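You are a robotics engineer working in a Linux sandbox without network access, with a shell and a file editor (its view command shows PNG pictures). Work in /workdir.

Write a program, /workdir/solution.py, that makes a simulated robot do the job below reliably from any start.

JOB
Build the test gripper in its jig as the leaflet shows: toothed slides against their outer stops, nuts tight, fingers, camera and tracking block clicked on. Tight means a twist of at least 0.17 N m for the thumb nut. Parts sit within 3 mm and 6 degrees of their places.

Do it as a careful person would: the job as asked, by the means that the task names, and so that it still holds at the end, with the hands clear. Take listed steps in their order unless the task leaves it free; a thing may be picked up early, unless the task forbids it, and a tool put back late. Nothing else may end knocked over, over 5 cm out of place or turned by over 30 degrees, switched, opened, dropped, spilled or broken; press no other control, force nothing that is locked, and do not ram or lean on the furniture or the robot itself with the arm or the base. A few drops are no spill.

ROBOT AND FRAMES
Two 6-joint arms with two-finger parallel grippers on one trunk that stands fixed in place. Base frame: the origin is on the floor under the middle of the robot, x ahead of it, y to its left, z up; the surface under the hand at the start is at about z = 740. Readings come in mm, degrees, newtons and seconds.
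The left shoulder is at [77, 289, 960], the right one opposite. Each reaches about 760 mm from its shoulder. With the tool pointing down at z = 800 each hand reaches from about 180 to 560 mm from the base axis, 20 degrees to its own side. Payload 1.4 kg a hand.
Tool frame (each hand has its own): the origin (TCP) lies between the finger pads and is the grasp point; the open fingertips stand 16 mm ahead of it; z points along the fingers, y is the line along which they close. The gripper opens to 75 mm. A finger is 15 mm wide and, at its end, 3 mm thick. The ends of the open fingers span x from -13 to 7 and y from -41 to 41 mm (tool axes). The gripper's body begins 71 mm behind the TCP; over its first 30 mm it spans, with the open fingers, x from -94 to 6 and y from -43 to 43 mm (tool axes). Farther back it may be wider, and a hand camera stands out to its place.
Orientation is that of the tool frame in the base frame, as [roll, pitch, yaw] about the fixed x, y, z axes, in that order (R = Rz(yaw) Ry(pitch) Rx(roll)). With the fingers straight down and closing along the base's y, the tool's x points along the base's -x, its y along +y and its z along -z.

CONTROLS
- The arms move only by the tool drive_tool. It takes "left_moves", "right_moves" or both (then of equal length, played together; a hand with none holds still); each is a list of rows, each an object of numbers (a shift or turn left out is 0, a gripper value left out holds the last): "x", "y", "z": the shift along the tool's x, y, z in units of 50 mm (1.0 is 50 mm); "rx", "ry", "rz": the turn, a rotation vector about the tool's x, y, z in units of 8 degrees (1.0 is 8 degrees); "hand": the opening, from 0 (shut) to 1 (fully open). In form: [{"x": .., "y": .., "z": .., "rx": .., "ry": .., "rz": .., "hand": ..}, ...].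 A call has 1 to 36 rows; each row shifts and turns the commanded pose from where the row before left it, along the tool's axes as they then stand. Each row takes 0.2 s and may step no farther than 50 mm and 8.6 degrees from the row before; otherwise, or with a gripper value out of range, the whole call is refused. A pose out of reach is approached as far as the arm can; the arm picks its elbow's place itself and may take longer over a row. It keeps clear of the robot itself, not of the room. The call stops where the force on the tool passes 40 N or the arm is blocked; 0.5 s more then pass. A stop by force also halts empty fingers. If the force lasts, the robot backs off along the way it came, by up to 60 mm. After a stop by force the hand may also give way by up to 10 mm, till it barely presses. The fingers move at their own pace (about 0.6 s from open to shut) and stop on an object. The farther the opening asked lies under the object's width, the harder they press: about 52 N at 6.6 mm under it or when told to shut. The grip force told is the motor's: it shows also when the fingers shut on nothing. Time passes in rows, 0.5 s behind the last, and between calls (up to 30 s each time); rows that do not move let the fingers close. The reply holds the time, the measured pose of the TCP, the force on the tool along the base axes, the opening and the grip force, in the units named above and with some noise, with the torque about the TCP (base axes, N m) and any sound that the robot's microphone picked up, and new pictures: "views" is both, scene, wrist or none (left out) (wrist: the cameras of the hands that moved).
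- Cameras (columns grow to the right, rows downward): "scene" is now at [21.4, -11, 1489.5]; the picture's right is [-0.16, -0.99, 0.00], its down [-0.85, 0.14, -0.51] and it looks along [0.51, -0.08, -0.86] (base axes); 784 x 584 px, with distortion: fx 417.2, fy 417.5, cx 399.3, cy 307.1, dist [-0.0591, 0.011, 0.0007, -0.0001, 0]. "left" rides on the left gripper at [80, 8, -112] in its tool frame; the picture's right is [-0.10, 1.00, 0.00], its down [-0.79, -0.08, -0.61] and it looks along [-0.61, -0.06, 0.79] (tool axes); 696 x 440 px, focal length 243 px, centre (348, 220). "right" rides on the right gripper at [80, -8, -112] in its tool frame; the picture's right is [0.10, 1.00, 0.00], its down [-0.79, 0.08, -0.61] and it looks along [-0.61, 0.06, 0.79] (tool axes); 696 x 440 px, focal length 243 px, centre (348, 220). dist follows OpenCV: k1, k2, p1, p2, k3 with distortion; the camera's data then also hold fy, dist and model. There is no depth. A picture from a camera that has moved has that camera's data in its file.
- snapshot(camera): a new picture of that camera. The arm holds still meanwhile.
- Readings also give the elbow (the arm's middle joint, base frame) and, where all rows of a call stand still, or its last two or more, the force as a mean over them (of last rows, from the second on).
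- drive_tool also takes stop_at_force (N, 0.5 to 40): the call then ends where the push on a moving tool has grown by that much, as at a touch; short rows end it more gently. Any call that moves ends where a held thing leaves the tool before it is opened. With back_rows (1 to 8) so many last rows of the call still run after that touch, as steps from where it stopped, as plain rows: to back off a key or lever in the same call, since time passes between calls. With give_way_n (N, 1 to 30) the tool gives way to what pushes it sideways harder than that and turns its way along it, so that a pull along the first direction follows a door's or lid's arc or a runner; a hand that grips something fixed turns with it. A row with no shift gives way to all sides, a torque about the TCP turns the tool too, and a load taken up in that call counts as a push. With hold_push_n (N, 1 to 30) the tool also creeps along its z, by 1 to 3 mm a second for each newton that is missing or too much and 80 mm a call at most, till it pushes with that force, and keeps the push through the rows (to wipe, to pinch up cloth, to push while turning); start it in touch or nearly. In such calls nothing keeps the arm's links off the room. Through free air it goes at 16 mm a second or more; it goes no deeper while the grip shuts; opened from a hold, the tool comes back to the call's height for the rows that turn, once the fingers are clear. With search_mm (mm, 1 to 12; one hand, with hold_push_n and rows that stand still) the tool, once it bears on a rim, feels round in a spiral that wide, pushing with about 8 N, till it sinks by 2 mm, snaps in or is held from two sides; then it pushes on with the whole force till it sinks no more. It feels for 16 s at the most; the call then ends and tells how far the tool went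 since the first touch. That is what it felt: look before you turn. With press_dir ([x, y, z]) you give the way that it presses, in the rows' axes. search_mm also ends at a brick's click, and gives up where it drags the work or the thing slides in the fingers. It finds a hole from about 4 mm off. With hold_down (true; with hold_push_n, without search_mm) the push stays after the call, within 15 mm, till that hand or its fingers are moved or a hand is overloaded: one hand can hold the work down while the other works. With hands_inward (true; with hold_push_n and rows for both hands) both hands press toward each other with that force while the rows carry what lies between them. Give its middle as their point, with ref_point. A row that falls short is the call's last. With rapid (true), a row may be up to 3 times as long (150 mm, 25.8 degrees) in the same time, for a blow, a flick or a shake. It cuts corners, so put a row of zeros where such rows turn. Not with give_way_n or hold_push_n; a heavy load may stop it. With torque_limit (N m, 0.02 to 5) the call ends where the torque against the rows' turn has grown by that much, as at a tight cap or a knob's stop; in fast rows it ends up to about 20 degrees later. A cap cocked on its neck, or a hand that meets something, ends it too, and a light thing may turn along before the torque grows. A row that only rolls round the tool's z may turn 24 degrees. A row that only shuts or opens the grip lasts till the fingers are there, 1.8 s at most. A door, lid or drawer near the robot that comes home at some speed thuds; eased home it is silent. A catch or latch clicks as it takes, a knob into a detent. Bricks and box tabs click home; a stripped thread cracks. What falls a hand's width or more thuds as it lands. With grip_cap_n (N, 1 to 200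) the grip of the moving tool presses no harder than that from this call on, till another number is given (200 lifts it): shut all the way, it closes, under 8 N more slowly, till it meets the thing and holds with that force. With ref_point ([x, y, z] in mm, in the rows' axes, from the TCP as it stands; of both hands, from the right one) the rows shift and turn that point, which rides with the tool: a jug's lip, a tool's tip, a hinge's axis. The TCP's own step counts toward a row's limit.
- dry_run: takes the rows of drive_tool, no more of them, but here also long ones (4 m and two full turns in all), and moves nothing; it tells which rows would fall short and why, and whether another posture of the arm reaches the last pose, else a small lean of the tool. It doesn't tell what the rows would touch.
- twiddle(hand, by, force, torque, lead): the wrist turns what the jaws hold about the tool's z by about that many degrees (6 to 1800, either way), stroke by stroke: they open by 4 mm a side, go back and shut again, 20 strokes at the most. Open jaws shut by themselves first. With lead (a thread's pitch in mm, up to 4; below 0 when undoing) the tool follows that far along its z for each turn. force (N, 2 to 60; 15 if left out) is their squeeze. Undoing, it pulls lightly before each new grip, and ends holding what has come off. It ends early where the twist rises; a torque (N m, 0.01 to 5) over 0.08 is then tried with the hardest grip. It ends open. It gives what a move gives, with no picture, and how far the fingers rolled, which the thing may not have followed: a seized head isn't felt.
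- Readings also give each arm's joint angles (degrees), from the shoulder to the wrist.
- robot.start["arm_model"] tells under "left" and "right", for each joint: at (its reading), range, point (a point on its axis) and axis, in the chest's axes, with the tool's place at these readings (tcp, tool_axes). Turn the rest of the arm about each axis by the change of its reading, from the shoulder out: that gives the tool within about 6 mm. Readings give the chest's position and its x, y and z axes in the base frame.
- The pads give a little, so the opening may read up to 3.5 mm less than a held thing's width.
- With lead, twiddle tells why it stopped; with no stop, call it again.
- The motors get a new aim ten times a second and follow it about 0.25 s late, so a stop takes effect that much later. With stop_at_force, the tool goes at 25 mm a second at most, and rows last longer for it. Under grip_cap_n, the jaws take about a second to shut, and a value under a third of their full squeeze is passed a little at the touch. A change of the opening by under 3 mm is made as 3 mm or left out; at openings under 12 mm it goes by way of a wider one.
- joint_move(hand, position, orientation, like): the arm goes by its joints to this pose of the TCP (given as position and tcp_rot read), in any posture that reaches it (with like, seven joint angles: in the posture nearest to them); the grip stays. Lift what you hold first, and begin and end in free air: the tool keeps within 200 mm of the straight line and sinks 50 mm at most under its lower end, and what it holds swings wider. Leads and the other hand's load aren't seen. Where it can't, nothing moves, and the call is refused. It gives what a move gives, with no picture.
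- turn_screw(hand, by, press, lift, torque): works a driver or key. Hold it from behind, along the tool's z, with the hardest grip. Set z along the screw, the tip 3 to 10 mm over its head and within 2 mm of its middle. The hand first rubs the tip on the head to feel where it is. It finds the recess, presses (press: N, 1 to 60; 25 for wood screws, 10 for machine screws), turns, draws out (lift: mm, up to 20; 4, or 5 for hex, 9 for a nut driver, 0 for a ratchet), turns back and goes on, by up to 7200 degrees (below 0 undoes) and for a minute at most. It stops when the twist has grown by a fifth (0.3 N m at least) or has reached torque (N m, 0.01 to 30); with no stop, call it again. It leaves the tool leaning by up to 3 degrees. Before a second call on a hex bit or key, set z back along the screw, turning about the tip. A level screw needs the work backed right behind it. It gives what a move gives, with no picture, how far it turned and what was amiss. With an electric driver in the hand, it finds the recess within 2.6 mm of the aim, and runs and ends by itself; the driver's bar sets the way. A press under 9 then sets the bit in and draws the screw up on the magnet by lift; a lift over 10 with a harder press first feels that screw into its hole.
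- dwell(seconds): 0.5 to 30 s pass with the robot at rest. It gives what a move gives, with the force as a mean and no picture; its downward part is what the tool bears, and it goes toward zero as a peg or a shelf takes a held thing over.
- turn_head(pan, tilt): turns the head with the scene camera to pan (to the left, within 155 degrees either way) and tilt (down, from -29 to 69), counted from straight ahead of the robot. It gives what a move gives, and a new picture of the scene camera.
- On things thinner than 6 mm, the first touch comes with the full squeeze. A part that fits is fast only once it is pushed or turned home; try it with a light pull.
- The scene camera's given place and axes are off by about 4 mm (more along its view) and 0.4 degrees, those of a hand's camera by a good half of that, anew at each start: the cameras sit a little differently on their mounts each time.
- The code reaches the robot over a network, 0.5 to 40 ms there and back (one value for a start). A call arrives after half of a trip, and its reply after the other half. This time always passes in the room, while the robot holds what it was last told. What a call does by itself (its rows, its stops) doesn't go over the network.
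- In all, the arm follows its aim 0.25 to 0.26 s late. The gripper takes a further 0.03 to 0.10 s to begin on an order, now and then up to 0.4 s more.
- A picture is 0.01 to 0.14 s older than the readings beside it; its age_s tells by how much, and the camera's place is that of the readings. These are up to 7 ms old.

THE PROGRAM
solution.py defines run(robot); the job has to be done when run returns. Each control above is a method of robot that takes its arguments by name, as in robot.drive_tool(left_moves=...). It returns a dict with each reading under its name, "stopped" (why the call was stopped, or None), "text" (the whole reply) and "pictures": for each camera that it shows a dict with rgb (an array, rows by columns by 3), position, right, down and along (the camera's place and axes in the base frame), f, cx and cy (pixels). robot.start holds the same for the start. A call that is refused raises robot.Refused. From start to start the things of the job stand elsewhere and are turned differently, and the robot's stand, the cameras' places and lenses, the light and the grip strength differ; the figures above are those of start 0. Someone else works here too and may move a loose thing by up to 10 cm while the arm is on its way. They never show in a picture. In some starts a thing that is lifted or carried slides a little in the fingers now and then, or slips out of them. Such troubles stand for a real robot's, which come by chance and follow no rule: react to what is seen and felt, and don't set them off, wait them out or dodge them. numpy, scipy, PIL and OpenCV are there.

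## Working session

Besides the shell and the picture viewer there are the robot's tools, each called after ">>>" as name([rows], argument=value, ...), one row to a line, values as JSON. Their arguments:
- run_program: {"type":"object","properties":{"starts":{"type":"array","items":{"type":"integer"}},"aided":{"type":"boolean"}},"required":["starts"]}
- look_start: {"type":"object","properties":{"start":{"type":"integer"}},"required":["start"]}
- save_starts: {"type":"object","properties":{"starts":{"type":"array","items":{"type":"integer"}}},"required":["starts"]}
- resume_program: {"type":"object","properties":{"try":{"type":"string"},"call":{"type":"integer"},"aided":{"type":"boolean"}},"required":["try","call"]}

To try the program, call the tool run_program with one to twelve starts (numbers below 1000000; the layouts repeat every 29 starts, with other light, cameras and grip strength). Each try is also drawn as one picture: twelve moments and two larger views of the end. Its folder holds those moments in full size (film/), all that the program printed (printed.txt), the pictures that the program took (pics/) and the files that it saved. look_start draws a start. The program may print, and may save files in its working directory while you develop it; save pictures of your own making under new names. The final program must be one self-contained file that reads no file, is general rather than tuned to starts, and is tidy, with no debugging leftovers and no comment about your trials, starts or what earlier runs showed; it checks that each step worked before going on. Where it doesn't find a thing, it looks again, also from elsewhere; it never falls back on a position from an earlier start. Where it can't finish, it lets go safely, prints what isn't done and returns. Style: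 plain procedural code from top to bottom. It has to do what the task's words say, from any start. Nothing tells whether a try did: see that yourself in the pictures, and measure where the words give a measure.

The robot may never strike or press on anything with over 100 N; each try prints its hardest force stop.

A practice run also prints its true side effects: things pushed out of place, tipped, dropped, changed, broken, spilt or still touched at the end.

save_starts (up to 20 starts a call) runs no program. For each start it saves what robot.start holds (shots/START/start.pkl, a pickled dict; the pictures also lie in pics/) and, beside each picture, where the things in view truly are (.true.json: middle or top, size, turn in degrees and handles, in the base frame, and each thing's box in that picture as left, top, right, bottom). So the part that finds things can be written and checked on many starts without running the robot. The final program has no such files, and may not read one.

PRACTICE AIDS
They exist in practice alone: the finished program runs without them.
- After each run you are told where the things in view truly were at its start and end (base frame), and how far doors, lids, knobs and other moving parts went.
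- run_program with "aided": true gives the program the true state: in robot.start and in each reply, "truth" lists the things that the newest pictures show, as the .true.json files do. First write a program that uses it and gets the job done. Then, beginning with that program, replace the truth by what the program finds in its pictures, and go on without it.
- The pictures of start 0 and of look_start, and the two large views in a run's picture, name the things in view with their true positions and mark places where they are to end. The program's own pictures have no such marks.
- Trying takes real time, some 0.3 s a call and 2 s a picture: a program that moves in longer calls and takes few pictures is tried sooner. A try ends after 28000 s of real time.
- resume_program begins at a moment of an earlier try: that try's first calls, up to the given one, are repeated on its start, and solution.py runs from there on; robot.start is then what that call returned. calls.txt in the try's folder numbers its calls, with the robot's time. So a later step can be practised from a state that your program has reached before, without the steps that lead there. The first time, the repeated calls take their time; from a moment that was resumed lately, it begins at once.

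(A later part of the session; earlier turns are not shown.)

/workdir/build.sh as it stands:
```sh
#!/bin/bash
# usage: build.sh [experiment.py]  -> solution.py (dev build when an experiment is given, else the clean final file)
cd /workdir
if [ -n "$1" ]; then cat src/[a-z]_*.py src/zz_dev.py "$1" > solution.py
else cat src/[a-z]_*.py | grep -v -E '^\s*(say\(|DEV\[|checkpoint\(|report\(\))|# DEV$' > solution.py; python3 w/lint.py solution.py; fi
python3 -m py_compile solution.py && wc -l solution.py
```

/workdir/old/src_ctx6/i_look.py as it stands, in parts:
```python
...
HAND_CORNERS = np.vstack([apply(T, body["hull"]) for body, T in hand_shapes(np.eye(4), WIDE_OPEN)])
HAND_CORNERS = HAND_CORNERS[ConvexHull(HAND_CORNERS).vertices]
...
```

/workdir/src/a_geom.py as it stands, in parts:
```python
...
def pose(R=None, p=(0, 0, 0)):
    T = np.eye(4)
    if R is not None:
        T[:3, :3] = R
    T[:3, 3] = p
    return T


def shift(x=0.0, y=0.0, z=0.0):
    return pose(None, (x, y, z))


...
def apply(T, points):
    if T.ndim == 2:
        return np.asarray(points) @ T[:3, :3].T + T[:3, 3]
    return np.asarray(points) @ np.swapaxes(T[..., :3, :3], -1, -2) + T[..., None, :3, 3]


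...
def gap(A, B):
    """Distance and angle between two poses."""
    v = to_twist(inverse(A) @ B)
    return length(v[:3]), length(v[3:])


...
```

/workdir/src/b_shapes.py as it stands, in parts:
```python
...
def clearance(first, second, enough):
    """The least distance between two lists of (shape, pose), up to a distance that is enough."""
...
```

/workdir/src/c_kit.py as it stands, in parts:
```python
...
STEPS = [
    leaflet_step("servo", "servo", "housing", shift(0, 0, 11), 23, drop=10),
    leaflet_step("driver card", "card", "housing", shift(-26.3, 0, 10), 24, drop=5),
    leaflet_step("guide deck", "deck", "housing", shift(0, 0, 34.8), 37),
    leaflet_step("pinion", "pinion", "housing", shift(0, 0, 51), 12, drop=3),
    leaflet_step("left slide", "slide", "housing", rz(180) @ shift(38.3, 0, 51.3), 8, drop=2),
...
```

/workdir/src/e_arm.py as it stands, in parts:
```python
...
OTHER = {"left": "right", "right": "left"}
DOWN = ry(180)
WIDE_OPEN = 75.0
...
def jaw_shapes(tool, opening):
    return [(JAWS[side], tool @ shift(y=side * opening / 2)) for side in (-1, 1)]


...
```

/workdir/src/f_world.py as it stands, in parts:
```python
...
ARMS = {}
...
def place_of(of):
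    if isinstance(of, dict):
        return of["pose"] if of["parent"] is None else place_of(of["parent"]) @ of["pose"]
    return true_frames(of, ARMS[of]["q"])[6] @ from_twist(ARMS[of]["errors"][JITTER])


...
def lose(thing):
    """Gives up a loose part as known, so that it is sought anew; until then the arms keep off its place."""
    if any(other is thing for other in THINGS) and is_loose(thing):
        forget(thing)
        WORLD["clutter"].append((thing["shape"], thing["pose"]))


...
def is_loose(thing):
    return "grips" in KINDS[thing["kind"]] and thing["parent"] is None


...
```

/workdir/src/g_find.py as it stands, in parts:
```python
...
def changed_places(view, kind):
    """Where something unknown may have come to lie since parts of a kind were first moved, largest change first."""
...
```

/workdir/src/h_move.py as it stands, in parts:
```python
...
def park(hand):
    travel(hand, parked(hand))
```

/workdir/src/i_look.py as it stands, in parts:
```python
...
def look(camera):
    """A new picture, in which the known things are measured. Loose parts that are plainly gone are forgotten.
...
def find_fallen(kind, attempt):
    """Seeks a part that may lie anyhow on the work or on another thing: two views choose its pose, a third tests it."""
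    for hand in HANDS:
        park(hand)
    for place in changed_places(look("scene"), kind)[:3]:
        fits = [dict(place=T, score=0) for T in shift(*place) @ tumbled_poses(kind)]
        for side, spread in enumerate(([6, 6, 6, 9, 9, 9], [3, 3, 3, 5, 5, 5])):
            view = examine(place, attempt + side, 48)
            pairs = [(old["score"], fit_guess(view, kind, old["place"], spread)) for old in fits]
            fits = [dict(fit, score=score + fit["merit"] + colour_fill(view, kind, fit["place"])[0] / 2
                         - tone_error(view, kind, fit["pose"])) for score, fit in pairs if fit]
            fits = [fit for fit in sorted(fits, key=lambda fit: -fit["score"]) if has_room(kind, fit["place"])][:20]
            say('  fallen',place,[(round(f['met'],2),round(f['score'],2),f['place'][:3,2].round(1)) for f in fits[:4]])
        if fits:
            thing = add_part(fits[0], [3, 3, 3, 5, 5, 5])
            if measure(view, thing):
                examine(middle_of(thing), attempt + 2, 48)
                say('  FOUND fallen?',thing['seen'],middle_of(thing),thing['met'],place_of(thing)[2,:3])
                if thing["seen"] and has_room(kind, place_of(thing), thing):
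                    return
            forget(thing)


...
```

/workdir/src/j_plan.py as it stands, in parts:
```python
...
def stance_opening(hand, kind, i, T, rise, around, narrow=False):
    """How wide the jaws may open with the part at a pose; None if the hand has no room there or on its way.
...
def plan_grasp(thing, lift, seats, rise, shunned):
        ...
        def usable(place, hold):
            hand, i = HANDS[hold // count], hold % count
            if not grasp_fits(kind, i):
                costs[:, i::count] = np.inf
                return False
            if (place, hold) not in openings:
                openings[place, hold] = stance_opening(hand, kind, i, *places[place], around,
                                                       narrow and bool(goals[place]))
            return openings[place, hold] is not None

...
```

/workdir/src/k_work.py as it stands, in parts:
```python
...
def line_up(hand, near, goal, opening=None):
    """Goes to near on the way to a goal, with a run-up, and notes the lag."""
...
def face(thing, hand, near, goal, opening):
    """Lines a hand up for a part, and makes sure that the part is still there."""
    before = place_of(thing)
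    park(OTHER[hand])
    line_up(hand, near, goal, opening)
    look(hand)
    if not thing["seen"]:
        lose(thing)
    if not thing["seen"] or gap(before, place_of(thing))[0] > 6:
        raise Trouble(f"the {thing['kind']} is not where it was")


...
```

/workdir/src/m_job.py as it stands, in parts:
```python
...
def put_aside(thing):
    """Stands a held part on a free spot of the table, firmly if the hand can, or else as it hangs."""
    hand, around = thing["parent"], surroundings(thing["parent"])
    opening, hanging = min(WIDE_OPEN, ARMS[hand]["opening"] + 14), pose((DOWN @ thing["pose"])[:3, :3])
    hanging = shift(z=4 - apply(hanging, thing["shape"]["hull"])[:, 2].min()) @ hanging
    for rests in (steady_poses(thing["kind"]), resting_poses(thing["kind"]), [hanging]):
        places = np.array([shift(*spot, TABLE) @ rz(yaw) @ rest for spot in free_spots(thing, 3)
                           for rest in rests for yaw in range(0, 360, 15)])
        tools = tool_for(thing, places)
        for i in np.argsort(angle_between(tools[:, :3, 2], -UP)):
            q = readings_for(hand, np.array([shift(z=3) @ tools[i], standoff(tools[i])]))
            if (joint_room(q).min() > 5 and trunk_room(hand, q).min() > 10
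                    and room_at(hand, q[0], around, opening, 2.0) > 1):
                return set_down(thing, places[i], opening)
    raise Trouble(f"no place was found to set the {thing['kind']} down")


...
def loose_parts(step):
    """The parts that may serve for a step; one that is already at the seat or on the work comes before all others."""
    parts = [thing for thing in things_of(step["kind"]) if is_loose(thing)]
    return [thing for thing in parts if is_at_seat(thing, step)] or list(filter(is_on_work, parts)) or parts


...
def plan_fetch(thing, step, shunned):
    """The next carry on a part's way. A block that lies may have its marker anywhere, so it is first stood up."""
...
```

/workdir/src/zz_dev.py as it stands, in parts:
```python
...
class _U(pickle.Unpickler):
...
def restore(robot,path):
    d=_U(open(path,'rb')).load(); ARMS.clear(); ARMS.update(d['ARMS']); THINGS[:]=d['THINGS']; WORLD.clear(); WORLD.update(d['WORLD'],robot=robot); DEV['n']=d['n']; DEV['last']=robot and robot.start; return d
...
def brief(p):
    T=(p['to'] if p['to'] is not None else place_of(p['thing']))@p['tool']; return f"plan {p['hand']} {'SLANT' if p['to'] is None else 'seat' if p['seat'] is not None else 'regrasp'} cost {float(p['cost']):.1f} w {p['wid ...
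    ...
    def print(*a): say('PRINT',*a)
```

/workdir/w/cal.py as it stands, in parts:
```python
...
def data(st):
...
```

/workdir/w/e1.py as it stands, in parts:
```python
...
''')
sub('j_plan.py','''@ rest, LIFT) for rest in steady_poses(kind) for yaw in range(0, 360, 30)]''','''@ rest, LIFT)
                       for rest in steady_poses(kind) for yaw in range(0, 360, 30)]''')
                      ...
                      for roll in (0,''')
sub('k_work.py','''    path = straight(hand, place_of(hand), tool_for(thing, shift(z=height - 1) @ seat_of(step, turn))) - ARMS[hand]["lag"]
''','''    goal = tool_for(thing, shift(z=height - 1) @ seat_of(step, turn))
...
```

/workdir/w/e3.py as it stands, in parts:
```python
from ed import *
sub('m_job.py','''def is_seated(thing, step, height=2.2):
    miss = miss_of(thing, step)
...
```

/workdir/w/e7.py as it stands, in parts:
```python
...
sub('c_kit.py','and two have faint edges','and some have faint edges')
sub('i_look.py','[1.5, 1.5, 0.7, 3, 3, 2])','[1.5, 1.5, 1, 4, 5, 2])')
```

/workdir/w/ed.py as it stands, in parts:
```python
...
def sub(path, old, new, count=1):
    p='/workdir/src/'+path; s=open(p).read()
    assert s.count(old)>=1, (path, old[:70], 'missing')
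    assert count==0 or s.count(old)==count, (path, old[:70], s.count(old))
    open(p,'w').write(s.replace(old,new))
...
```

```bash
cd /workdir; for r in 053 055 058 060 061 062; do for d in runs/${r}_start*; do echo "$d: $(grep -a -A400 'CHECKPOINT.*s15' $d/out.txt | grep -a -E '  slide |(left|right) slide' | cut -c1-100 | sed -E 's/^\[[^]]*\]//' | tr '\n' '|' | cut -c1-330)"; done; done 2>/dev/null | tail -66 | awk '{print}' | cut -c1-260
```

```text
runs/053_start29:    slide True [-0.39 -0.44  0.14 -0.02 -0.25 -0.32]|   slide True [-2.   -0.4   0.66  0.38 -0.2  -0.33]| right slide plan right seat cost 33.8 w 8.1 26.1 26.1 grip [-9.  0. 44.] tcp [-9. |   slide True [ 0.41 -0.42  0.66  0.38 -0.2  -0.33]|
runs/053_start30:    slide True [-0.38  0.28  0.32 -0.38 -0.01  0.41]|   slide True [-1.23 -0.14  0.52 -0.   -0.06 -0.09]| right slide plan left seat cost 32.7 w 16.0 34.0 34.0 grip [-9.  0. 44.] tcp [-12|   slide True [ 0.84 -0.15  0.52  0.   -0.06 -0.1 ]|
runs/053_start31:    slide True [-1.04 -0.12  0.12 -0.08  0.25 -0.01]| left slide plan right seat cost 34.2 w 8.1 26.1 26.1 grip [-9.  0. 44.] tcp [-9.  |   slide True [ 0.03 -0.11  0.12 -0.09  0.25 -0.01]|   slide True [-0.19 -0.48  0.59  0.69 -0.23 -0.01]|
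runs/053_start32:    slide True [-0.33  0.32  0.46 -0.81 -0.02  0.17]|   slide True [-0.82 -0.49  0.75  0.85  0.07  0.01]|
runs/053_start33:    slide True [-0.51  0.35  0.35 -0.26 -0.05  0.11]|   slide True [-0.52 -0.58  0.83  0.73 -0.14 -0.14]|
runs/053_start34:    slide True [-0.4  -0.24  0.43 -0.13 -0.14  0.16]|   slide True [-1.31 -0.    0.62 -0.18  0.05 -0.2 ]| right slide plan left seat cost 37.1 w 8.1 26.1 26.1 grip [-9.  0. 44.] tcp [-9.  |   slide True [-0.23 -0.    0.62 -0.18  0.06 -0.2 ]|
runs/053_start35: 
runs/053_start36:    slide True [-0.92  0.02  0.14 -0.09 -0.01 -0.24]|   slide True [-0.64 -0.43  0.61  0.46  0.05 -0.11]|
runs/053_start41:    slide True [-0.7  -0.45  0.56  0.17  0.01  0.17]|   slide True [-0.79 -0.63  0.7   0.19 -0.12 -0.07]|
runs/053_start54: 
runs/053_start56:    slide True [-0.56  0.15  0.41 -0.18  0.28  0.  ]|   slide True [-1.06 -0.2   0.29  0.18 -0.16  0.03]| right slide plan left seat cost 25.5 w 16.0 34.0 34.0 grip [-9.  0. 44.] tcp [-11.|   slide True [ 0.12 -0.22  0.3   0.16 -0.17  0.05]|
runs/053_start57:    slide True [-0.63  0.29  0.49 -0.47  0.05 -0.17]|   slide True [ 0.43 -0.17  0.52  0.02 -0.25 -0.19]|
runs/055_start42:    slide True [-0.58 -0.55  0.33 -0.14  0.06 -0.3 ]|   slide True [-1.89 -0.53  0.71  0.5  -0.26 -0.53]| right slide plan right seat cost 31.4 w 16.0 34.0 34.0 grip [-9.  0. 44.] tcp [-8.|   slide True [-0.07 -0.55  0.72  0.5  -0.26 -0.53]|
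runs/055_start43:    slide True [-0.5   0.04  0.24 -0.   -0.07 -0.08]|   slide True [-0.71 -0.22  0.56  0.61 -0.32 -0.49]|
runs/055_start44:    slide True [-1.36  0.2   0.41 -0.23 -0.17  0.09]| left slide plan left seat cost 30.1 w 16.0 34.0 34.0 grip [-9.  0. 44.] tcp [-5.7 |   slide True [ 0.37  0.2   0.42 -0.23 -0.17  0.09]|   slide True [-0.74 -0.31  0.62  0.47  0.22  0.36]|
runs/055_start45:    slide True [-0.97  0.02  0.15 -0.18  0.04  0.37]|   slide True [-1.64 -0.26  0.52  0.46 -0.22 -0.39]| right slide plan right seat cost 25.6 w 16.0 34.0 34.0 grip [-9.  0. 44.] tcp [-9.|   slide True [ 0.16 -0.28  0.53  0.45 -0.22 -0.39]|
runs/055_start46:    slide True [-0.11  0.57  0.45 -0.07 -0.12  0.43]|   slide True [-2.42 -0.16  0.54 -0.07 -0.18  0.03]| right slide plan right seat cost 30.6 w 16.0 34.0 34.0 grip [-9.  0. 44.] tcp [-5.|   slide True [ 0.25 -0.16  0.56 -0.07 -0.17  0.03]|
runs/055_start47: 
runs/055_start48:    slide True [ 0.34  0.15  0.32 -0.07 -0.08 -0.17]|   slide True [-1.25  0.13  0.5   0.   -0.18 -0.45]| right slide plan right seat cost 34.7 w 8.1 26.1 26.1 grip [-9.  0. 44.] tcp [-9. |   slide True [ 0.26  0.12  0.51  0.   -0.17 -0.45]|
runs/055_start64:    slide True [-0.28  0.2   0.51 -0.16 -0.09  0.03]|   slide True [-0.24 -0.4   0.63  0.29  0.04  0.09]|
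runs/055_start83:    slide True [-0.55  0.39  0.59  0.06 -0.29  0.19]|   slide True [-1.27  0.26  0.42  0.39  0.16 -0.13]| right slide plan right seat cost 38.2 w 8.1 26.1 26.1 grip [-9.  0. 44.] tcp [-9.|   slide True [ 0.58  0.25  0.42  0.38  0.16 -0.13]|
runs/055_start86:    slide True [-0.82 -0.12  0.42 -0.41  0.02 -0.14]|   slide True [-1.18 -0.14  0.68  0.42 -0.17  0.04]| right slide plan right seat cost 31.5 w 16.0 34.0 34.0 grip [-9.  0. 44.] tcp [-5.|   slide True [ 0.09 -0.14  0.68  0.41 -0.17  0.05]|
runs/058_start49:    slide True [ 0.1   0.03  0.6  -0.41 -0.07  0.23]|   slide True [-1.1  -0.12  0.75  1.24 -0.28 -0.39]| right slide plan right seat cost 31.0 w 16.0 34.0 34.0 grip [-9.  0. 44.] tcp [-5|   slide True [ 0.45 -0.13  0.76  1.22 -0.27 -0.38]|
runs/058_start50:    slide True [-0.93  0.31  0.47 -0.6  -0.1   0.33]|   slide True [-1.47 -0.17  0.59  0.56 -0.05 -0.06]| right slide plan right seat cost 31.7 w 16.0 34.0 34.0 grip [-9.  0. 44.] tcp [-5.|   slide True [ 0.41 -0.18  0.59  0.54 -0.06 -0.06]|
runs/058_start51:    slide True [-0.19  0.09  0.34 -0.17  0.14 -0.29]|   slide True [-1.62 -0.33  0.75  0.38 -0.07  0.24]| right slide plan right seat cost 30.2 w 16.0 34.0 34.0 grip [-9.  0. 44.] tcp [-5.|   slide True [ 0.4  -0.32  0.75  0.36 -0.07  0.24]|
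runs/058_start52:    slide True [ 0.04  0.13  0.44 -0.85 -0.05  0.25]|   slide True [-1.22 -0.42  0.67  0.71 -0.18 -0.1 ]| right slide plan right seat cost 28.5 w 16.0 34.0 34.0 grip [-9.  0. 44.] tcp [-6.|   slide True [ 0.48 -0.43  0.68  0.71 -0.18 -0.1 ]|
runs/058_start53:    slide True [-0.61  0.    0.31 -0.33 -0.02 -0.13]|   slide True [-2.16 -0.22  0.5   0.36 -0.05 -0.19]| right slide plan left seat cost 33.0 w 16.0 34.0 34.0 grip [-9.  0. 44.] tcp [-12.|   slide True [-2.39 -0.21  0.5   0.36 -0.05 -0.19]| r
runs/058_start55:    slide True [-1.34  0.03  0.22 -0.88 -0.04  0.47]| left slide plan left seat cost 26.9 w 16.0 34.0 34.0 grip [-9.  0. 44.] tcp [-6.83|   slide True [ 0.17  0.04  0.23 -0.88 -0.04  0.47]|   slide True [-0.89 -0.6   0.68  0.59  0.21 -0.37]|
runs/058_start58:    slide True [-0.36 -0.35  0.35 -0.16 -0.01 -0.07]|   slide True [-0.8  -0.02  0.5  -0.1  -0.32 -0.5 ]|
runs/058_start59:    slide True [-0.77 -0.46  0.33 -0.24  0.08  0.23]|   slide True [-0.63 -0.03  0.66 -0.02 -0.18 -0.39]|
runs/058_start60:    slide True [-0.28 -0.67  0.28  0.33  0.17  0.02]|   slide True [-1.63 -0.    0.61  0.27 -0.1  -0.27]| right slide plan right seat cost 30.0 w 16.0 34.0 34.0 grip [-9.  0. 44.] tcp [-8|   slide True [-0.42 -0.    0.61  0.28 -0.1  -0.27]|
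runs/058_start61:    slide True [ 0.24  0.17  0.49 -0.48 -0.03  0.34]|   slide True [-0.6  -0.07  0.51 -0.08 -0.05  0.04]|
runs/058_start62:    slide True [-0.57  0.16  0.48 -0.87 -0.12  0.25]|   slide True [-0.52 -0.29  0.66  0.2  -0.15 -0.27]|
runs/058_start63:    slide True [-0.7   0.22  0.43  0.07 -0.08  0.09]|   slide True [-0.27 -0.29  0.54 -0.08 -0.18 -0.38]|
runs/060_start87:    slide True [-0.58  0.22  0.41 -0.24 -0.07  0.36]|   slide True [-0.07 -0.11  0.64 -0.22 -0.15 -0.35]|
runs/060_start88:    slide True [ 0.34  0.14  0.39 -0.73 -0.02  0.22]|   slide True [ 0.17 -0.39  0.58  0.46  0.08 -0.19]|
runs/060_start89:    slide True [-0.7  -0.11  0.16 -0.15  0.1  -0.38]|   slide True [-2.1  -0.09  0.56 -0.18 -0.21  0.02]| right slide plan right seat cost 30.5 w 16.0 34.0 34.0 grip [-9.  0. 44.] tcp [-8.|   slide True [ 0.29 -0.09  0.57 -0.18 -0.21  0.02]|
runs/060_start90:    slide True [ 0.31  0.09  0.44 -0.82 -0.08  0.22]|   slide True [-1.1  -0.14  0.49  0.41  0.07 -0.13]| right slide plan right seat cost 29.5 w 16.0 34.0 34.0 grip [-9.  0. 44.] tcp [-5.|   slide True [ 0.41 -0.15  0.49  0.4   0.07 -0.13]|
runs/060_start91:    slide True [-0.56 -0.15  0.61 -0.6   0.02  0.07]|   slide True [-1.68 -0.3   0.58  1.03 -0.12 -0.38]| right slide plan right seat cost 30.2 w 16.0 34.0 34.0 grip [-9.  0. 44.] tcp [-5.|   slide True [ 0.15 -0.32  0.58  1.   -0.13 -0.38]|
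runs/060_start92:    slide True [-0.44 -0.16  0.44  0.2  -0.05  0.14]|   slide True [-0.9  -0.09  0.58  0.09  0.01  0.04]|
runs/060_start93:    slide True [-0.67  0.22  0.41 -0.32 -0.12 -0.18]|   slide True [-1.56 -0.08  0.54  0.03 -0.02 -0.35]| right slide plan left seat cost 31.4 w 16.0 34.0 34.0 grip [-9.  0. 44.] tcp [-12.|   slide True [-0.19 -0.1   0.54  0.03 -0.02 -0.35]|
runs/060_start94:    slide True [-0.82 -0.35  0.17 -0.1  -0.06 -0.38]|   slide True [-0.79 -0.19  0.52  0.38  0.08  0.02]|
runs/060_start95:    slide True [ 0.63  0.06  0.36 -0.34 -0.05 -0.01]|   slide True [-1.32 -0.27  0.69 -0.07 -0.17 -0.16]| right slide plan right seat cost 32.6 w 16.0 34.0 34.0 grip [-9.  0. 44.] tcp [-8.|   slide True [-0.27 -0.28  0.7  -0.07 -0.17 -0.17]|
runs/060_start96:    slide True [ 0.35 -0.13  0.43 -0.28 -0.02  0.14]|   slide True [ 0.31 -0.11  0.43  0.25 -0.    0.17]|
runs/060_start97:    slide True [-0.48  0.44  0.59 -0.09 -0.    0.02]|   slide True [-0.84 -0.21  0.65  0.29 -0.02 -0.01]|
runs/060_start98:    slide True [ 0.07  0.07  0.43 -0.52 -0.01 -0.09]|   slide True [-0.08 -0.02  0.47  0.2  -0.18 -0.65]|
runs/061_start100:    slide True [ 0.04 -0.48  0.18 -0.23  0.05 -0.23]|   slide True [-1.74 -0.35  0.58  0.35 -0.25 -0.55]| right slide plan right seat cost 30.9 w 16.0 34.0 34.0 grip [-9.  0. 44.] tcp [-8.|   slide True [ 0.42 -0.38  0.59  0.35 -0.25 -0.55]|
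runs/061_start101:    slide True [-0.63 -0.    0.16  0.14  0.04  0.1 ]|   slide True [-0.24 -0.21  0.47  0.17 -0.16 -0.38]|
runs/061_start102:    slide True [-0.94  0.16  0.36 -0.34 -0.12 -0.15]|   slide True [-0.72 -0.48  0.58  0.5   0.12  0.26]|
runs/061_start103:    slide True [-0.13  0.01  0.17 -0.03 -0.04  0.07]|   slide True [-1.45 -0.35  0.44  0.28 -0.39 -0.26]| right slide plan right seat cost 25.5 w 16.0 34.0 34.0 grip [-9.  0. 44.] tcp [-9.|   slide True [ 0.22 -0.36  0.45  0.28 -0.4  -0.27]|
runs/061_start104:    slide True [-0.93 -0.13  0.35 -0.26 -0.03  0.03]|   slide True [-1.59 -0.22  0.49  0.37 -0.09 -0.17]| right slide plan right seat cost 30.5 w 16.0 34.0 34.0 grip [-9.  0. 44.] tcp [-5.|   slide True [ 0.28 -0.24  0.5   0.37 -0.09 -0.17]|
runs/061_start105:    slide True [-0.83  0.45  0.51 -0.26  0.07  0.13]|   slide True [-0.36 -0.24  0.6  -0.05 -0.26 -0.34]|
runs/061_start106:    slide True [ 0.28 -0.47  0.31  0.07 -0.13  0.01]|   slide True [-1.09  0.16  0.64 -0.1  -0.18  0.01]| right slide plan right seat cost 34.6 w 8.1 26.1 26.1 grip [-9.  0. 44.] tcp [-9.|   slide True [ 0.36  0.15  0.65 -0.09 -0.18  0.01]|
runs/061_start107:    slide True [-0.31 -0.19  0.33 -0.63 -0.01  0.32]|   slide True [-1.17 -0.47  0.65  0.14  0.05 -0.75]| right slide plan right seat cost 31.4 w 16.0 34.0 34.0 grip [-9.  0. 44.] tcp [-5.|   slide True [ 0.3  -0.5   0.65  0.13  0.05 -0.75]|
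runs/061_start108:    slide True [-0.6   0.11  0.41 -0.77 -0.01  0.02]|   slide True [-1.52 -0.5   0.77  0.59 -0.07 -0.21]| right slide plan right seat cost 31.9 w 16.0 34.0 34.0 grip [-9.  0. 44.] tcp [-5.|   slide True [ 0.34 -0.51  0.77  0.58 -0.07 -0.21]|
runs/061_start109:    slide True [-0.02  0.16  0.28 -0.31 -0.01 -0.32]|   slide True [-0.53 -0.04  0.53  0.2  -0.03 -0.07]|
runs/061_start110:    slide True [-1.36 -0.08  0.43 -0.62  0.06  0.05]| left slide plan right seat cost 30.9 w 16.0 34.0 34.0 grip [-9.  0. 44.] tcp [-12.|   slide True [ 0.45 -0.07  0.43 -0.62  0.06  0.06]|   slide True [-0.07 -0.17  0.57  0.17 -0.29 -0.32]|
runs/061_start99:    slide True [ 0.24 -0.11  0.28 -0.11  0.21 -0.04]|   slide True [-0.93 -0.5   0.73  0.36  0.08  0.34]|
runs/062_start111: 
runs/062_start112: 
runs/062_start113: 
runs/062_start114: 
runs/062_start115:    slide True [-0.37  0.19  0.47 -0.56 -0.08  0.13]|   slide True [-0.45 -0.23  0.7   0.98  0.11 -0.01]|
runs/062_start117:    slide True [-1.03 -0.4   0.27 -0.6   0.06  0.18]| left slide plan left seat cost 29.4 w 16.0 34.0 34.0 grip [-9.  0. 44.] tcp [-6.2|   slide True [ 0.16 -0.4   0.26 -0.6   0.06  0.18]|   slide True [-1.31 -0.3   0.6   0.07 -0.02  0.31]| r
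runs/062_start122:    slide True [-0.84  0.07  0.37 -0.1  -0.09  0.12]|   slide True [-1.31 -0.46  0.58  0.25 -0.   -0.14]| right slide plan left seat cost 31.8 w 16.0 34.0 34.0 grip [-9.  0. 44.] tcp [-12|   slide True [ 0.28 -0.47  0.58  0.25 -0.   -0.14]|
runs/062_start124:    slide True [-1.12 -0.48  0.33 -0.01 -0.01 -0.28]| left slide plan right seat cost 34.7 w 8.1 26.1 26.1 grip [-9.  0. 44.] tcp [-9. |   slide True [ 0.49 -0.48  0.34 -0.01 -0.01 -0.28]|   slide True [-1.77 -0.48  0.68  0.5  -0.01 -0.22]| r
```

```bash
cd /workdir; rm -rf old/src_ctx13; cp -r src old/src_ctx13; cd w; python3 - <<'EOF'
from ed import *
sub('j_plan.py','''            if (place, hold) not in openings:
                openings[place, hold] = stance_opening(hand, kind, i, *places[place], around,
''','''            shut = jaw_shapes(places[place][0] @ data["tools"][i], data["widths"][i])
            if goals[place] and is_loose(thing) and clearance(shut, around, 0.5) <= 0:
                return False
            if (place, hold) not in openings:
                openings[place, hold] = stance_opening(hand, kind, i, *places[place], around,
''')
sub('m_job.py','''    opening, hanging = min(WIDE_OPEN, ARMS[hand]["opening"] + 14), pose((DOWN @ thing["pose"])[:3, :3])
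    hanging = shift(z=4 - apply(hanging, thing["shape"]["hull"])[:, 2].min()) @ hanging
''','''    opening, hanging = min(WIDE_OPEN, ARMS[hand]["opening"] + 14), DOWN @ thing["pose"]
    lowest = min(apply(hanging, thing["shape"]["hull"])[:, 2].min(), apply(DOWN, HAND_CORNERS)[:, 2].min())
    hanging = shift(*-hanging[:2, 3], 4 - lowest) @ hanging
''')
sub('k_work.py','''    """Lines a hand up for a part, and makes sure that the part is still there."""
    before = place_of(thing)
    park(OTHER[hand])
    line_up(hand, near, goal, opening)
    look(hand)
    if not thing["seen"]:
        lose(thing)
    if not thing["seen"] or gap(before, place_of(thing))[0] > 6:
''','''    """Lines a hand up for a part, and makes sure that the part is still there, unless shut jaws hide it."""
    before = place_of(thing)
    park(OTHER[hand])
    line_up(hand, near, goal, opening)
    look(hand)
    missing = not thing["seen"] if opening else thing["seen"] is False
    if missing:
        lose(thing)
    if missing or gap(before, place_of(thing))[0] > 6:
''')
sub('i_look.py','''changed_places(look("scene"), kind)[:3]:''','''changed_places(look("scene"), kind)[:3 + attempt]:''')
EOF
cd ..; cat src/f_world.py | sed -n 1,140p; cat src/zz_dev.py; cat x/full.py x/sab.py
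```

```text
# ---------------------------------------------------------------------------
# What is known: one Kalman filter over the arms' reading errors, the head camera and the things
# Its state is made of slots of six values. A thing's pose is given in its parent: the room, a hand or another thing.
# ---------------------------------------------------------------------------

ZERO, SAG, SHOULDER, MOUNT, DRIFT, JITTER = range(6)
ARM_DOUBT = np.array([[0.8, 0.8, 0.8, 3.2, 2.0, 2.2], [0.01, 0.03, 0.05, 0.2, 0.3, 0.5], [20.0, 20, 20, 0.3, 0.4, 0.3],
                      [2.0, 2.0, 2.0, 0.3, 0.3, 0.3], [0.07, 0.1, 0.1, 0.25, 0.25, 0.25],
                      [0.35, 0.35, 0.35, 0.1, 0.1, 0.1]])
USUAL_SAG = np.array([0, 0.045, 0.03, 0.34, 0.94, 0])  # degrees per N m
USUAL_DROOP = np.array([0, 0, 0, 0, -0.7, 0])  # of a shoulder
HEAD_SLOT, SLOTS = 12, 52
FIT_DOUBT = np.array([0.1, 0.1, 0.1, 0.15, 0.15, 0.15])

ARMS = {}
THINGS = []
WORLD = {}


class Trouble(Exception):
    """Something did not go as planned."""


def slot(index):
    return slice(6 * index, 6 * index + 6)


def arm_slot(hand, which):
    return slot(6 * HANDS.index(hand) + which)


def reset_doubt(where, cov):
    WORLD["cov"][where, :] = WORLD["cov"][:, where] = 0
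    WORLD["cov"][where, where] = cov


def variance(spread):
    return np.diag(np.square(np.array(spread, float)))


def begin(robot):
    THINGS.clear()
    WORLD.update(robot=robot, cov=np.zeros((6 * SLOTS, 6 * SLOTS)), head=np.zeros(6), clutter=[], examined=[],
                 built={}, tried=set(), handled={}, snapped=False)
    reset_doubt(slot(HEAD_SLOT), variance([3, 3, 6, 0.4, 0.4, 0.4]))
    for hand in HANDS:
        home = shift(420, -315 * SIDE[hand], 835) @ DOWN
        ARMS[hand] = dict(errors=np.zeros((6, 6)), aim=read_pose(robot.start, hand), q=joints_for(hand, home))
        ARMS[hand]["errors"][[SAG, SHOULDER]] = USUAL_SAG, USUAL_DROOP
        for which, doubt in enumerate(ARM_DOUBT):
            reset_doubt(arm_slot(hand, which), variance(doubt))
    for hand in HANDS:
        trust_position(hand)
    take_readings(robot.start, HANDS)


def trust_position(hand):
    """Takes in that the tool's position reads nearly right in the middle of an arm's working space."""
    T, rates = relative((link_frames(hand, ARMS[hand]["q"])[6], 0), located(hand))
    H = np.linalg.inv(variance([2, 2, 2, 90, 90, 90]))
    learn(rates, H, -H @ to_twist(T))


def read_pose(reply, hand):
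    turn = Rotation.from_euler("xyz", reply[hand + "_tcp_rot"], degrees=True)
    return pose(turn.as_matrix(), reply[hand + "_position"])


def take_readings(reply, driven):
    """Notes a reply's readings. With a move, the part of an arm's error that depends on its posture fades."""
    for hand, arm in ARMS.items():
        q = joints_for(hand, read_pose(reply, hand))
        arm.update(opening=reply[hand + "_grip_width"], squeeze=reply[hand + "_grasp_force"])
        arm['force']=np.array(reply[hand + "_ft_force"])  # DEV
        if hand in driven or np.abs(q - arm["q"]).max() > 1:
            for which, kept in ((DRIFT, np.exp(-length(q - arm["q"]) / 40)), (JITTER, 0.0)):
                where = arm_slot(hand, which)
                arm["errors"][which] *= kept
                WORLD["cov"][where, :] *= kept
                WORLD["cov"][:, where] *= kept
                WORLD["cov"][where, where] += (1 - kept ** 2) * variance(ARM_DOUBT[which])
        arm["q"] = q


def joint_errors(hand, q):
    errors = ARMS[hand]["errors"]
    return errors[ZERO] + errors[SAG] * gravity_torques(hand, q) + errors[DRIFT]


def shoulder_error(hand):
    return about(shoulder(hand), from_twist(ARMS[hand]["errors"][SHOULDER]))


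def true_frames(hand, q):
    """Where links and tool truly are at these joint readings."""
    return shoulder_error(hand) @ np.array(link_frames(hand, q + joint_errors(hand, q)))


def readings_for(hand, T):
    """The joint readings at which the tool truly has these poses."""
    q = joints_for(hand, inverse(shoulder_error(hand)) @ T)
    reading = q - joint_errors(hand, q - joint_errors(hand, q))
    return np.where(q[..., 2:3] < JOINT_LOW[2] - 5, q, reading)


def located(of):
    """The pose of a hand, a thing or the room (None), and its twist per unit of each of the filter's values."""
    rates = np.zeros((6, 6 * SLOTS))
    if of is None:
        return np.eye(4), rates
    if isinstance(of, dict):
        parent, rates = located(of["parent"])
        T = parent @ of["pose"]
        rates[:, of["slot"]] = adjoint(T)
        return T, rates
    arm = ARMS[of]
    frames = true_frames(of, arm["q"])
    joints = joint_rates(of, frames)
    for which, part in ((ZERO, joints), (DRIFT, joints), (SAG, joints * gravity_torques(of, arm["q"])),
                        (SHOULDER, adjoint(shift(*shoulder(of)))), (JITTER, adjoint(frames[6]))):
        rates[:, arm_slot(of, which)] = part
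    return frames[6] @ from_twist(arm["errors"][JITTER]), rates


def place_of(of):
    if isinstance(of, dict):
        return of["pose"] if of["parent"] is None else place_of(of["parent"]) @ of["pose"]
    return true_frames(of, ARMS[of]["q"])[6] @ from_twist(ARMS[of]["errors"][JITTER])


def middle_of(thing):
    return apply(place_of(thing), thing["shape"]["centre"])


def camera_located(view):
    if view["camera"] == "scene":
        T, rates = view["told"] @ from_twist(WORLD["head"]), located(None)[1]
        rates[:, slot(HEAD_SLOT)] = adjoint(T)
        return T, rates
    hand = view["camera"]
# ======== development harness (not part of the final program) ========
import builtins, pickle, time, os, sys, traceback
np.set_printoptions(suppress=True,precision=2,linewidth=200,legacy='1.25')
DEV=dict(n=0,out=None,views=0,log=[],t0=time.time(),time=0,keep=False)
def say(*a):
    if DEV['out'] is None: DEV['out']=open('out.txt','w')
    builtins.print(f"[{DEV['n']} t{DEV['time']:.0f} r{time.time()-DEV['t0']:.0f}]",*a,file=DEV['out'],flush=True)
_call=call
def call(control,driven=(),**k):
    r=_call(control,driven,**k); DEV['n']+=1; DEV['time']=r.get('time',DEV['time'])
    if r.get('truth') is not None: DEV['truth']=r['truth']
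    extra=[l for l in r['text'].split('\n') if l and not l.startswith(('time','left_','right_','chest','head pan','stops so far')) and 'joints allow a turn' not in l]
    if control!='snapshot' and (extra or r['stopped']): say('  TEXT',r['stopped'],extra)
    DEV['last']=r
    return r
def state():
    return dict(ARMS=ARMS,THINGS=[{k:v for k,v in t.items()} for t in THINGS] and THINGS,WORLD=dict({k:v for k,v in WORLD.items() if k!='robot'},handled={k:(v if k==list(WORLD['handled'])[-1] else None) for k,v in WORLD['handled'].items()}),n=DEV['n'])
class _P(pickle.Pickler):
    def persistent_id(s,o):
        if isinstance(o,dict) and 'probes' in o:
            return next((k for k in KINDS if KINDS[k]['shape'] is o),None)
class _U(pickle.Unpickler):
    def persistent_load(s,k): return KINDS[k]['shape']
def checkpoint(name,**extra):
    _P(open(f'ck_{name}.pkl','wb')).dump(dict(state(),**extra)); say('CHECKPOINT',name,'call',DEV['n'])
def restore(robot,path):
    d=_U(open(path,'rb')).load(); ARMS.clear(); ARMS.update(d['ARMS']); THINGS[:]=d['THINGS']; WORLD.clear(); WORLD.update(d['WORLD'],robot=robot); DEV['n']=d['n']; DEV['last']=robot and robot.start; return d
_look=look
def look(camera):
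    before=list(THINGS); v=_look(camera)
    gone=[t['kind'] for t in before if not any(t is u for u in THINGS)]
    say('  look',camera,' '.join(DEV.pop('ms',[])),('GONE '+str(gone)) if gone else '')
    DEV['views']+=1
    S=blockers(v); names=[next((k for k in KINDS if KINDS[k]['shape'] is b),None) for b,T in S]
    pickle.dump(dict(camera=camera,C=camera_located(v)[0],told=v['told'],f=v['f'],centre=v['centre'],things=[(n,T) for n,(b,T) in zip(names,S) if n],
        hands={h:(place_of(h),ARMS[h]['opening']) for h in HANDS},png=cv2.imencode('.jpg',v['rgb'],[1,96,cv2.IMWRITE_JPEG_SAMPLING_FACTOR,0x111111])[1]),open(f"v{DEV['n']:04d}.pkl",'wb'))
    return v
_recognise=recognise
def recognise(view,patch):
    t0=time.time(); t=_recognise(view,patch)
    say('  recognise',patch['place'].round(),round(patch['area']),patch['colours'],'->',t and (t['kind'],t['pose'][2,:3].round(2)),round(time.time()-t0,1)); return t
def report():
    for h in HANDS: say(h,'\n',ARMS[h]['errors'][:4])
    for t in THINGS: say(t['kind'],middle_of(t).round(1),round(heading(place_of(t)[:3,0]),1),place_of(t)[2,:3])
def rel(thing,step):
    H=WORLD['housing']; T,rates=relative(located(H),located(thing))
    seat=min(step['seat']@alike(step['kind']),key=lambda S:gap(S,T)[1])
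    return f"miss {to_twist(inverse(seat)@T)} sd {np.sqrt(np.diag(rates@WORLD['cov']@rates.T))} F {ARMS[thing['parent']]['force'] if is_held(thing) else ''}"
def brief(p):
    T=(p['to'] if p['to'] is not None else place_of(p['thing']))@p['tool']; return f"plan {p['hand']} {'SLANT' if p['to'] is None else 'seat' if p['seat'] is not None else 'regrasp'} cost {float(p['cost']):.1f} w {p['width']} {p['opening']} {p.get('release')} grip {p['grip'][:3,3]} tcp {p['tool'][:3,3]} lean {angle_between(T[:3,2],-UP):.0f} q {readings_for(p['hand'],T).round()}"
def resync():
    for hand in HANDS:
        T=link_frames(hand,ARMS[hand]['q'])[6]; T[:3,3]=T[:3,3].round(1); e=Rotation.from_matrix(T[:3,:3]).as_euler('xyz',degrees=True).round(1); T[:3,:3]=Rotation.from_euler('xyz',e,degrees=True).as_matrix()
        call('joint_move',[hand],hand=hand,position=T[:3,3].tolist(),orientation=e.tolist()); ARMS[hand]['aim']=T
if '__file__' not in globals() or 'solution' in __file__:
    def print(*a): say('PRINT',*a)
_run=run
def run(robot):
    try: _run(robot)
    except Exception: say(traceback.format_exc())
    say('END')
_put_in=put_in
def put_in(thing,step,plan):
    rng=DEV.setdefault('rng',np.random.default_rng(int(WORLD['picture'].sum())))
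    done=DEV.setdefault('sab',set())
    if step['label'] not in done and rng.random()<SAB.get(step['kind'],0.5):
        done.add(step['label']); hand=thing['parent']; turn=alike(step['kind'])[plan['seat']]
        for _ in range(20):
            off=rng.uniform(-1,1,2)*[25,40]; near=tool_for(thing,shift(*off,step['entry']+rng.uniform(12,45))@seat_of(step,turn))
            q=readings_for(hand,near)
            if joint_room(q)>5 and room_at(hand,q,surroundings(hand),min(75,ARMS[hand]['opening']+14),10)>6:
                travel(hand,q); set_jaws(hand,min(75,ARMS[hand]['opening']+14)); forget(thing); say('SABOTAGE',step['label'],off)
                raise Trouble('SABOTAGE '+step['label'])
    done.add(step['label'])
    return _put_in(thing,step,plan)
SAB=dict(servo=0.3,card=0.3,deck=0.3)
_run=run
def run(robot):
    try: _run(robot)
    except Exception: say(traceback.format_exc())
    say('END')
```

```bash
cd /workdir; ./build.sh && cat > w/chk13.py <<'EOF'
import sys,glob,time
exec(open('/workdir/w/dev.py').read())
for d in sorted(glob.glob('/workdir/runs/061_start*'))[:4]:
    for s in range(15):
        restore(None,f'{d}/ck_s{s}.pkl'); step=STEPS[s]; t0=time.time()
        ps=[plan_fetch(t,step,[]) for t in loose_parts(step)[:1] if t['kind']!='pinion']
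        for p in ps: print(d[-9:],step['label'],brief(p)[:60] if p else None,round(time.time()-t0,1),flush=True)
EOF
cat w/dev.py; ./build.sh x/full.py; python3 w/chk13.py | cut -c1-110 | awk 'NR%2==0' | head -30
```

```text
unused top: []
unused in plan_slanted_grasp ['row']
unused in retighten ['attempt']
blank runs: []
2828 solution.py
exec(open('/workdir/w/load.py').read())
exec(compile(open('/workdir/src/zz_dev.py').read().replace("open('out.txt','w')","sys.stdout"),'zz','exec'))
2916 solution.py
_start100 driver card plan right seat cost 34.8 w 8 26 20 grip [ 0.  0. 31.] tcp [ 0.2
_start100 left slide plan right seat cost 39.2 w 9.9 27.9 27.9 grip [ 0.  0. 25.] 0.3
_start100 cover plan right seat cost 46.4 w 22.7 40.7 40.7 grip [ 0.  0. 13. 0.7
_start100 near thumb nut plan right seat cost 31.8 w 25 43 43 grip [ 0.   0.  11.5] t 0.9
_start100 wrist camera plan right regrasp cost 51.1 w 24 42 42 grip [ 0.   0.  12.5 1.0
_start100 right finger plan right regrasp cost 94.3 w 18.2 36.2 36.2 grip [0.  3.   1.4
_start100 right fingertip plan right seat cost 49.6 w 22 40 40 grip [ 0.  0. 10.] tcp  0.0
_start101 driver card plan right seat cost 48.2 w 8 26 11 grip [ 0.  0. 31.] tcp [ 0.7
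_start101 left slide plan left seat cost 46.8 w 9.9 27.9 27.9 grip [ 0.  0. 25.]  0.1
_start101 cover plan left seat cost 54.1 w 22.7 40.7 40.7 grip [ 0.  0. 15.] 0.1
_start101 near thumb nut plan left seat cost 31.6 w 25 43 43 grip [ 0.   0.  11.5] tc 0.7
_start101 wrist camera plan right regrasp cost 51.5 w 24 42 42 grip [ 0.   0.  12.5 1.2
_start101 right finger plan right regrasp cost 64.4 w 8.1 26.1 26.1 grip [-9.  3. 4 1.4
_start101 right fingertip plan right seat cost 51.7 w 14 32 32 grip [ 0.  0. 10.] tcp  0.0
_start102 driver card plan right seat cost 53.5 w 8 26 20 grip [ 0.  0. 31.] tcp [ 0.2
_start102 left slide plan right regrasp cost 53.0 w 9.9 27.9 27.9 grip [ 0.  0. 2 0.9
_start102 cover plan left seat cost 44.7 w 22.7 40.7 40.7 grip [ 0.  0. 15.] 0.1
_start102 near thumb nut plan left seat cost 27.1 w 25 43 32 grip [ 0.   0.  11.5] tc 0.6
_start102 wrist camera plan right regrasp cost 51.0 w 24 42 42 grip [ 0.   0.  12.5 1.1
_start102 right finger plan right regrasp cost 88.4 w 54.0 72.0 72.0 grip [-7.5  3. 1.3
_start102 right fingertip plan right seat cost 45.2 w 14 32 32 grip [ 0.  0. 10.] tcp  0.0
_start103 driver card plan right seat cost 31.6 w 8 26 20 grip [ 0.  0. 31.] tcp [ 0.1
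_start103 left slide plan right seat cost 35.6 w 9.9 27.9 27.9 grip [ 0.  0. 23.] 0.1
_start103 cover plan left SLANT cost 29.7 w 22.7 40.7 None grip [ 0.  0. 15. 4.4
_start103 near thumb nut plan right seat cost 26.5 w 25 43 37 grip [ 0.   0.  11.5] t 0.6
_start103 wrist camera plan right seat cost 39.0 w 24 42 42 grip [ 0.   0.  12.5] t 0.1
_start103 right finger plan right regrasp cost 59.4 w 8.1 26.1 26.1 grip [-9.  0. 4 1.6
_start103 right fingertip plan right seat cost 41.4 w 22 40 40 grip [ 0.  0. 10.] tcp  0.0
```

```bash
cd /workdir; ./build.sh x/sab.py
```

```text
2931 solution.py
```

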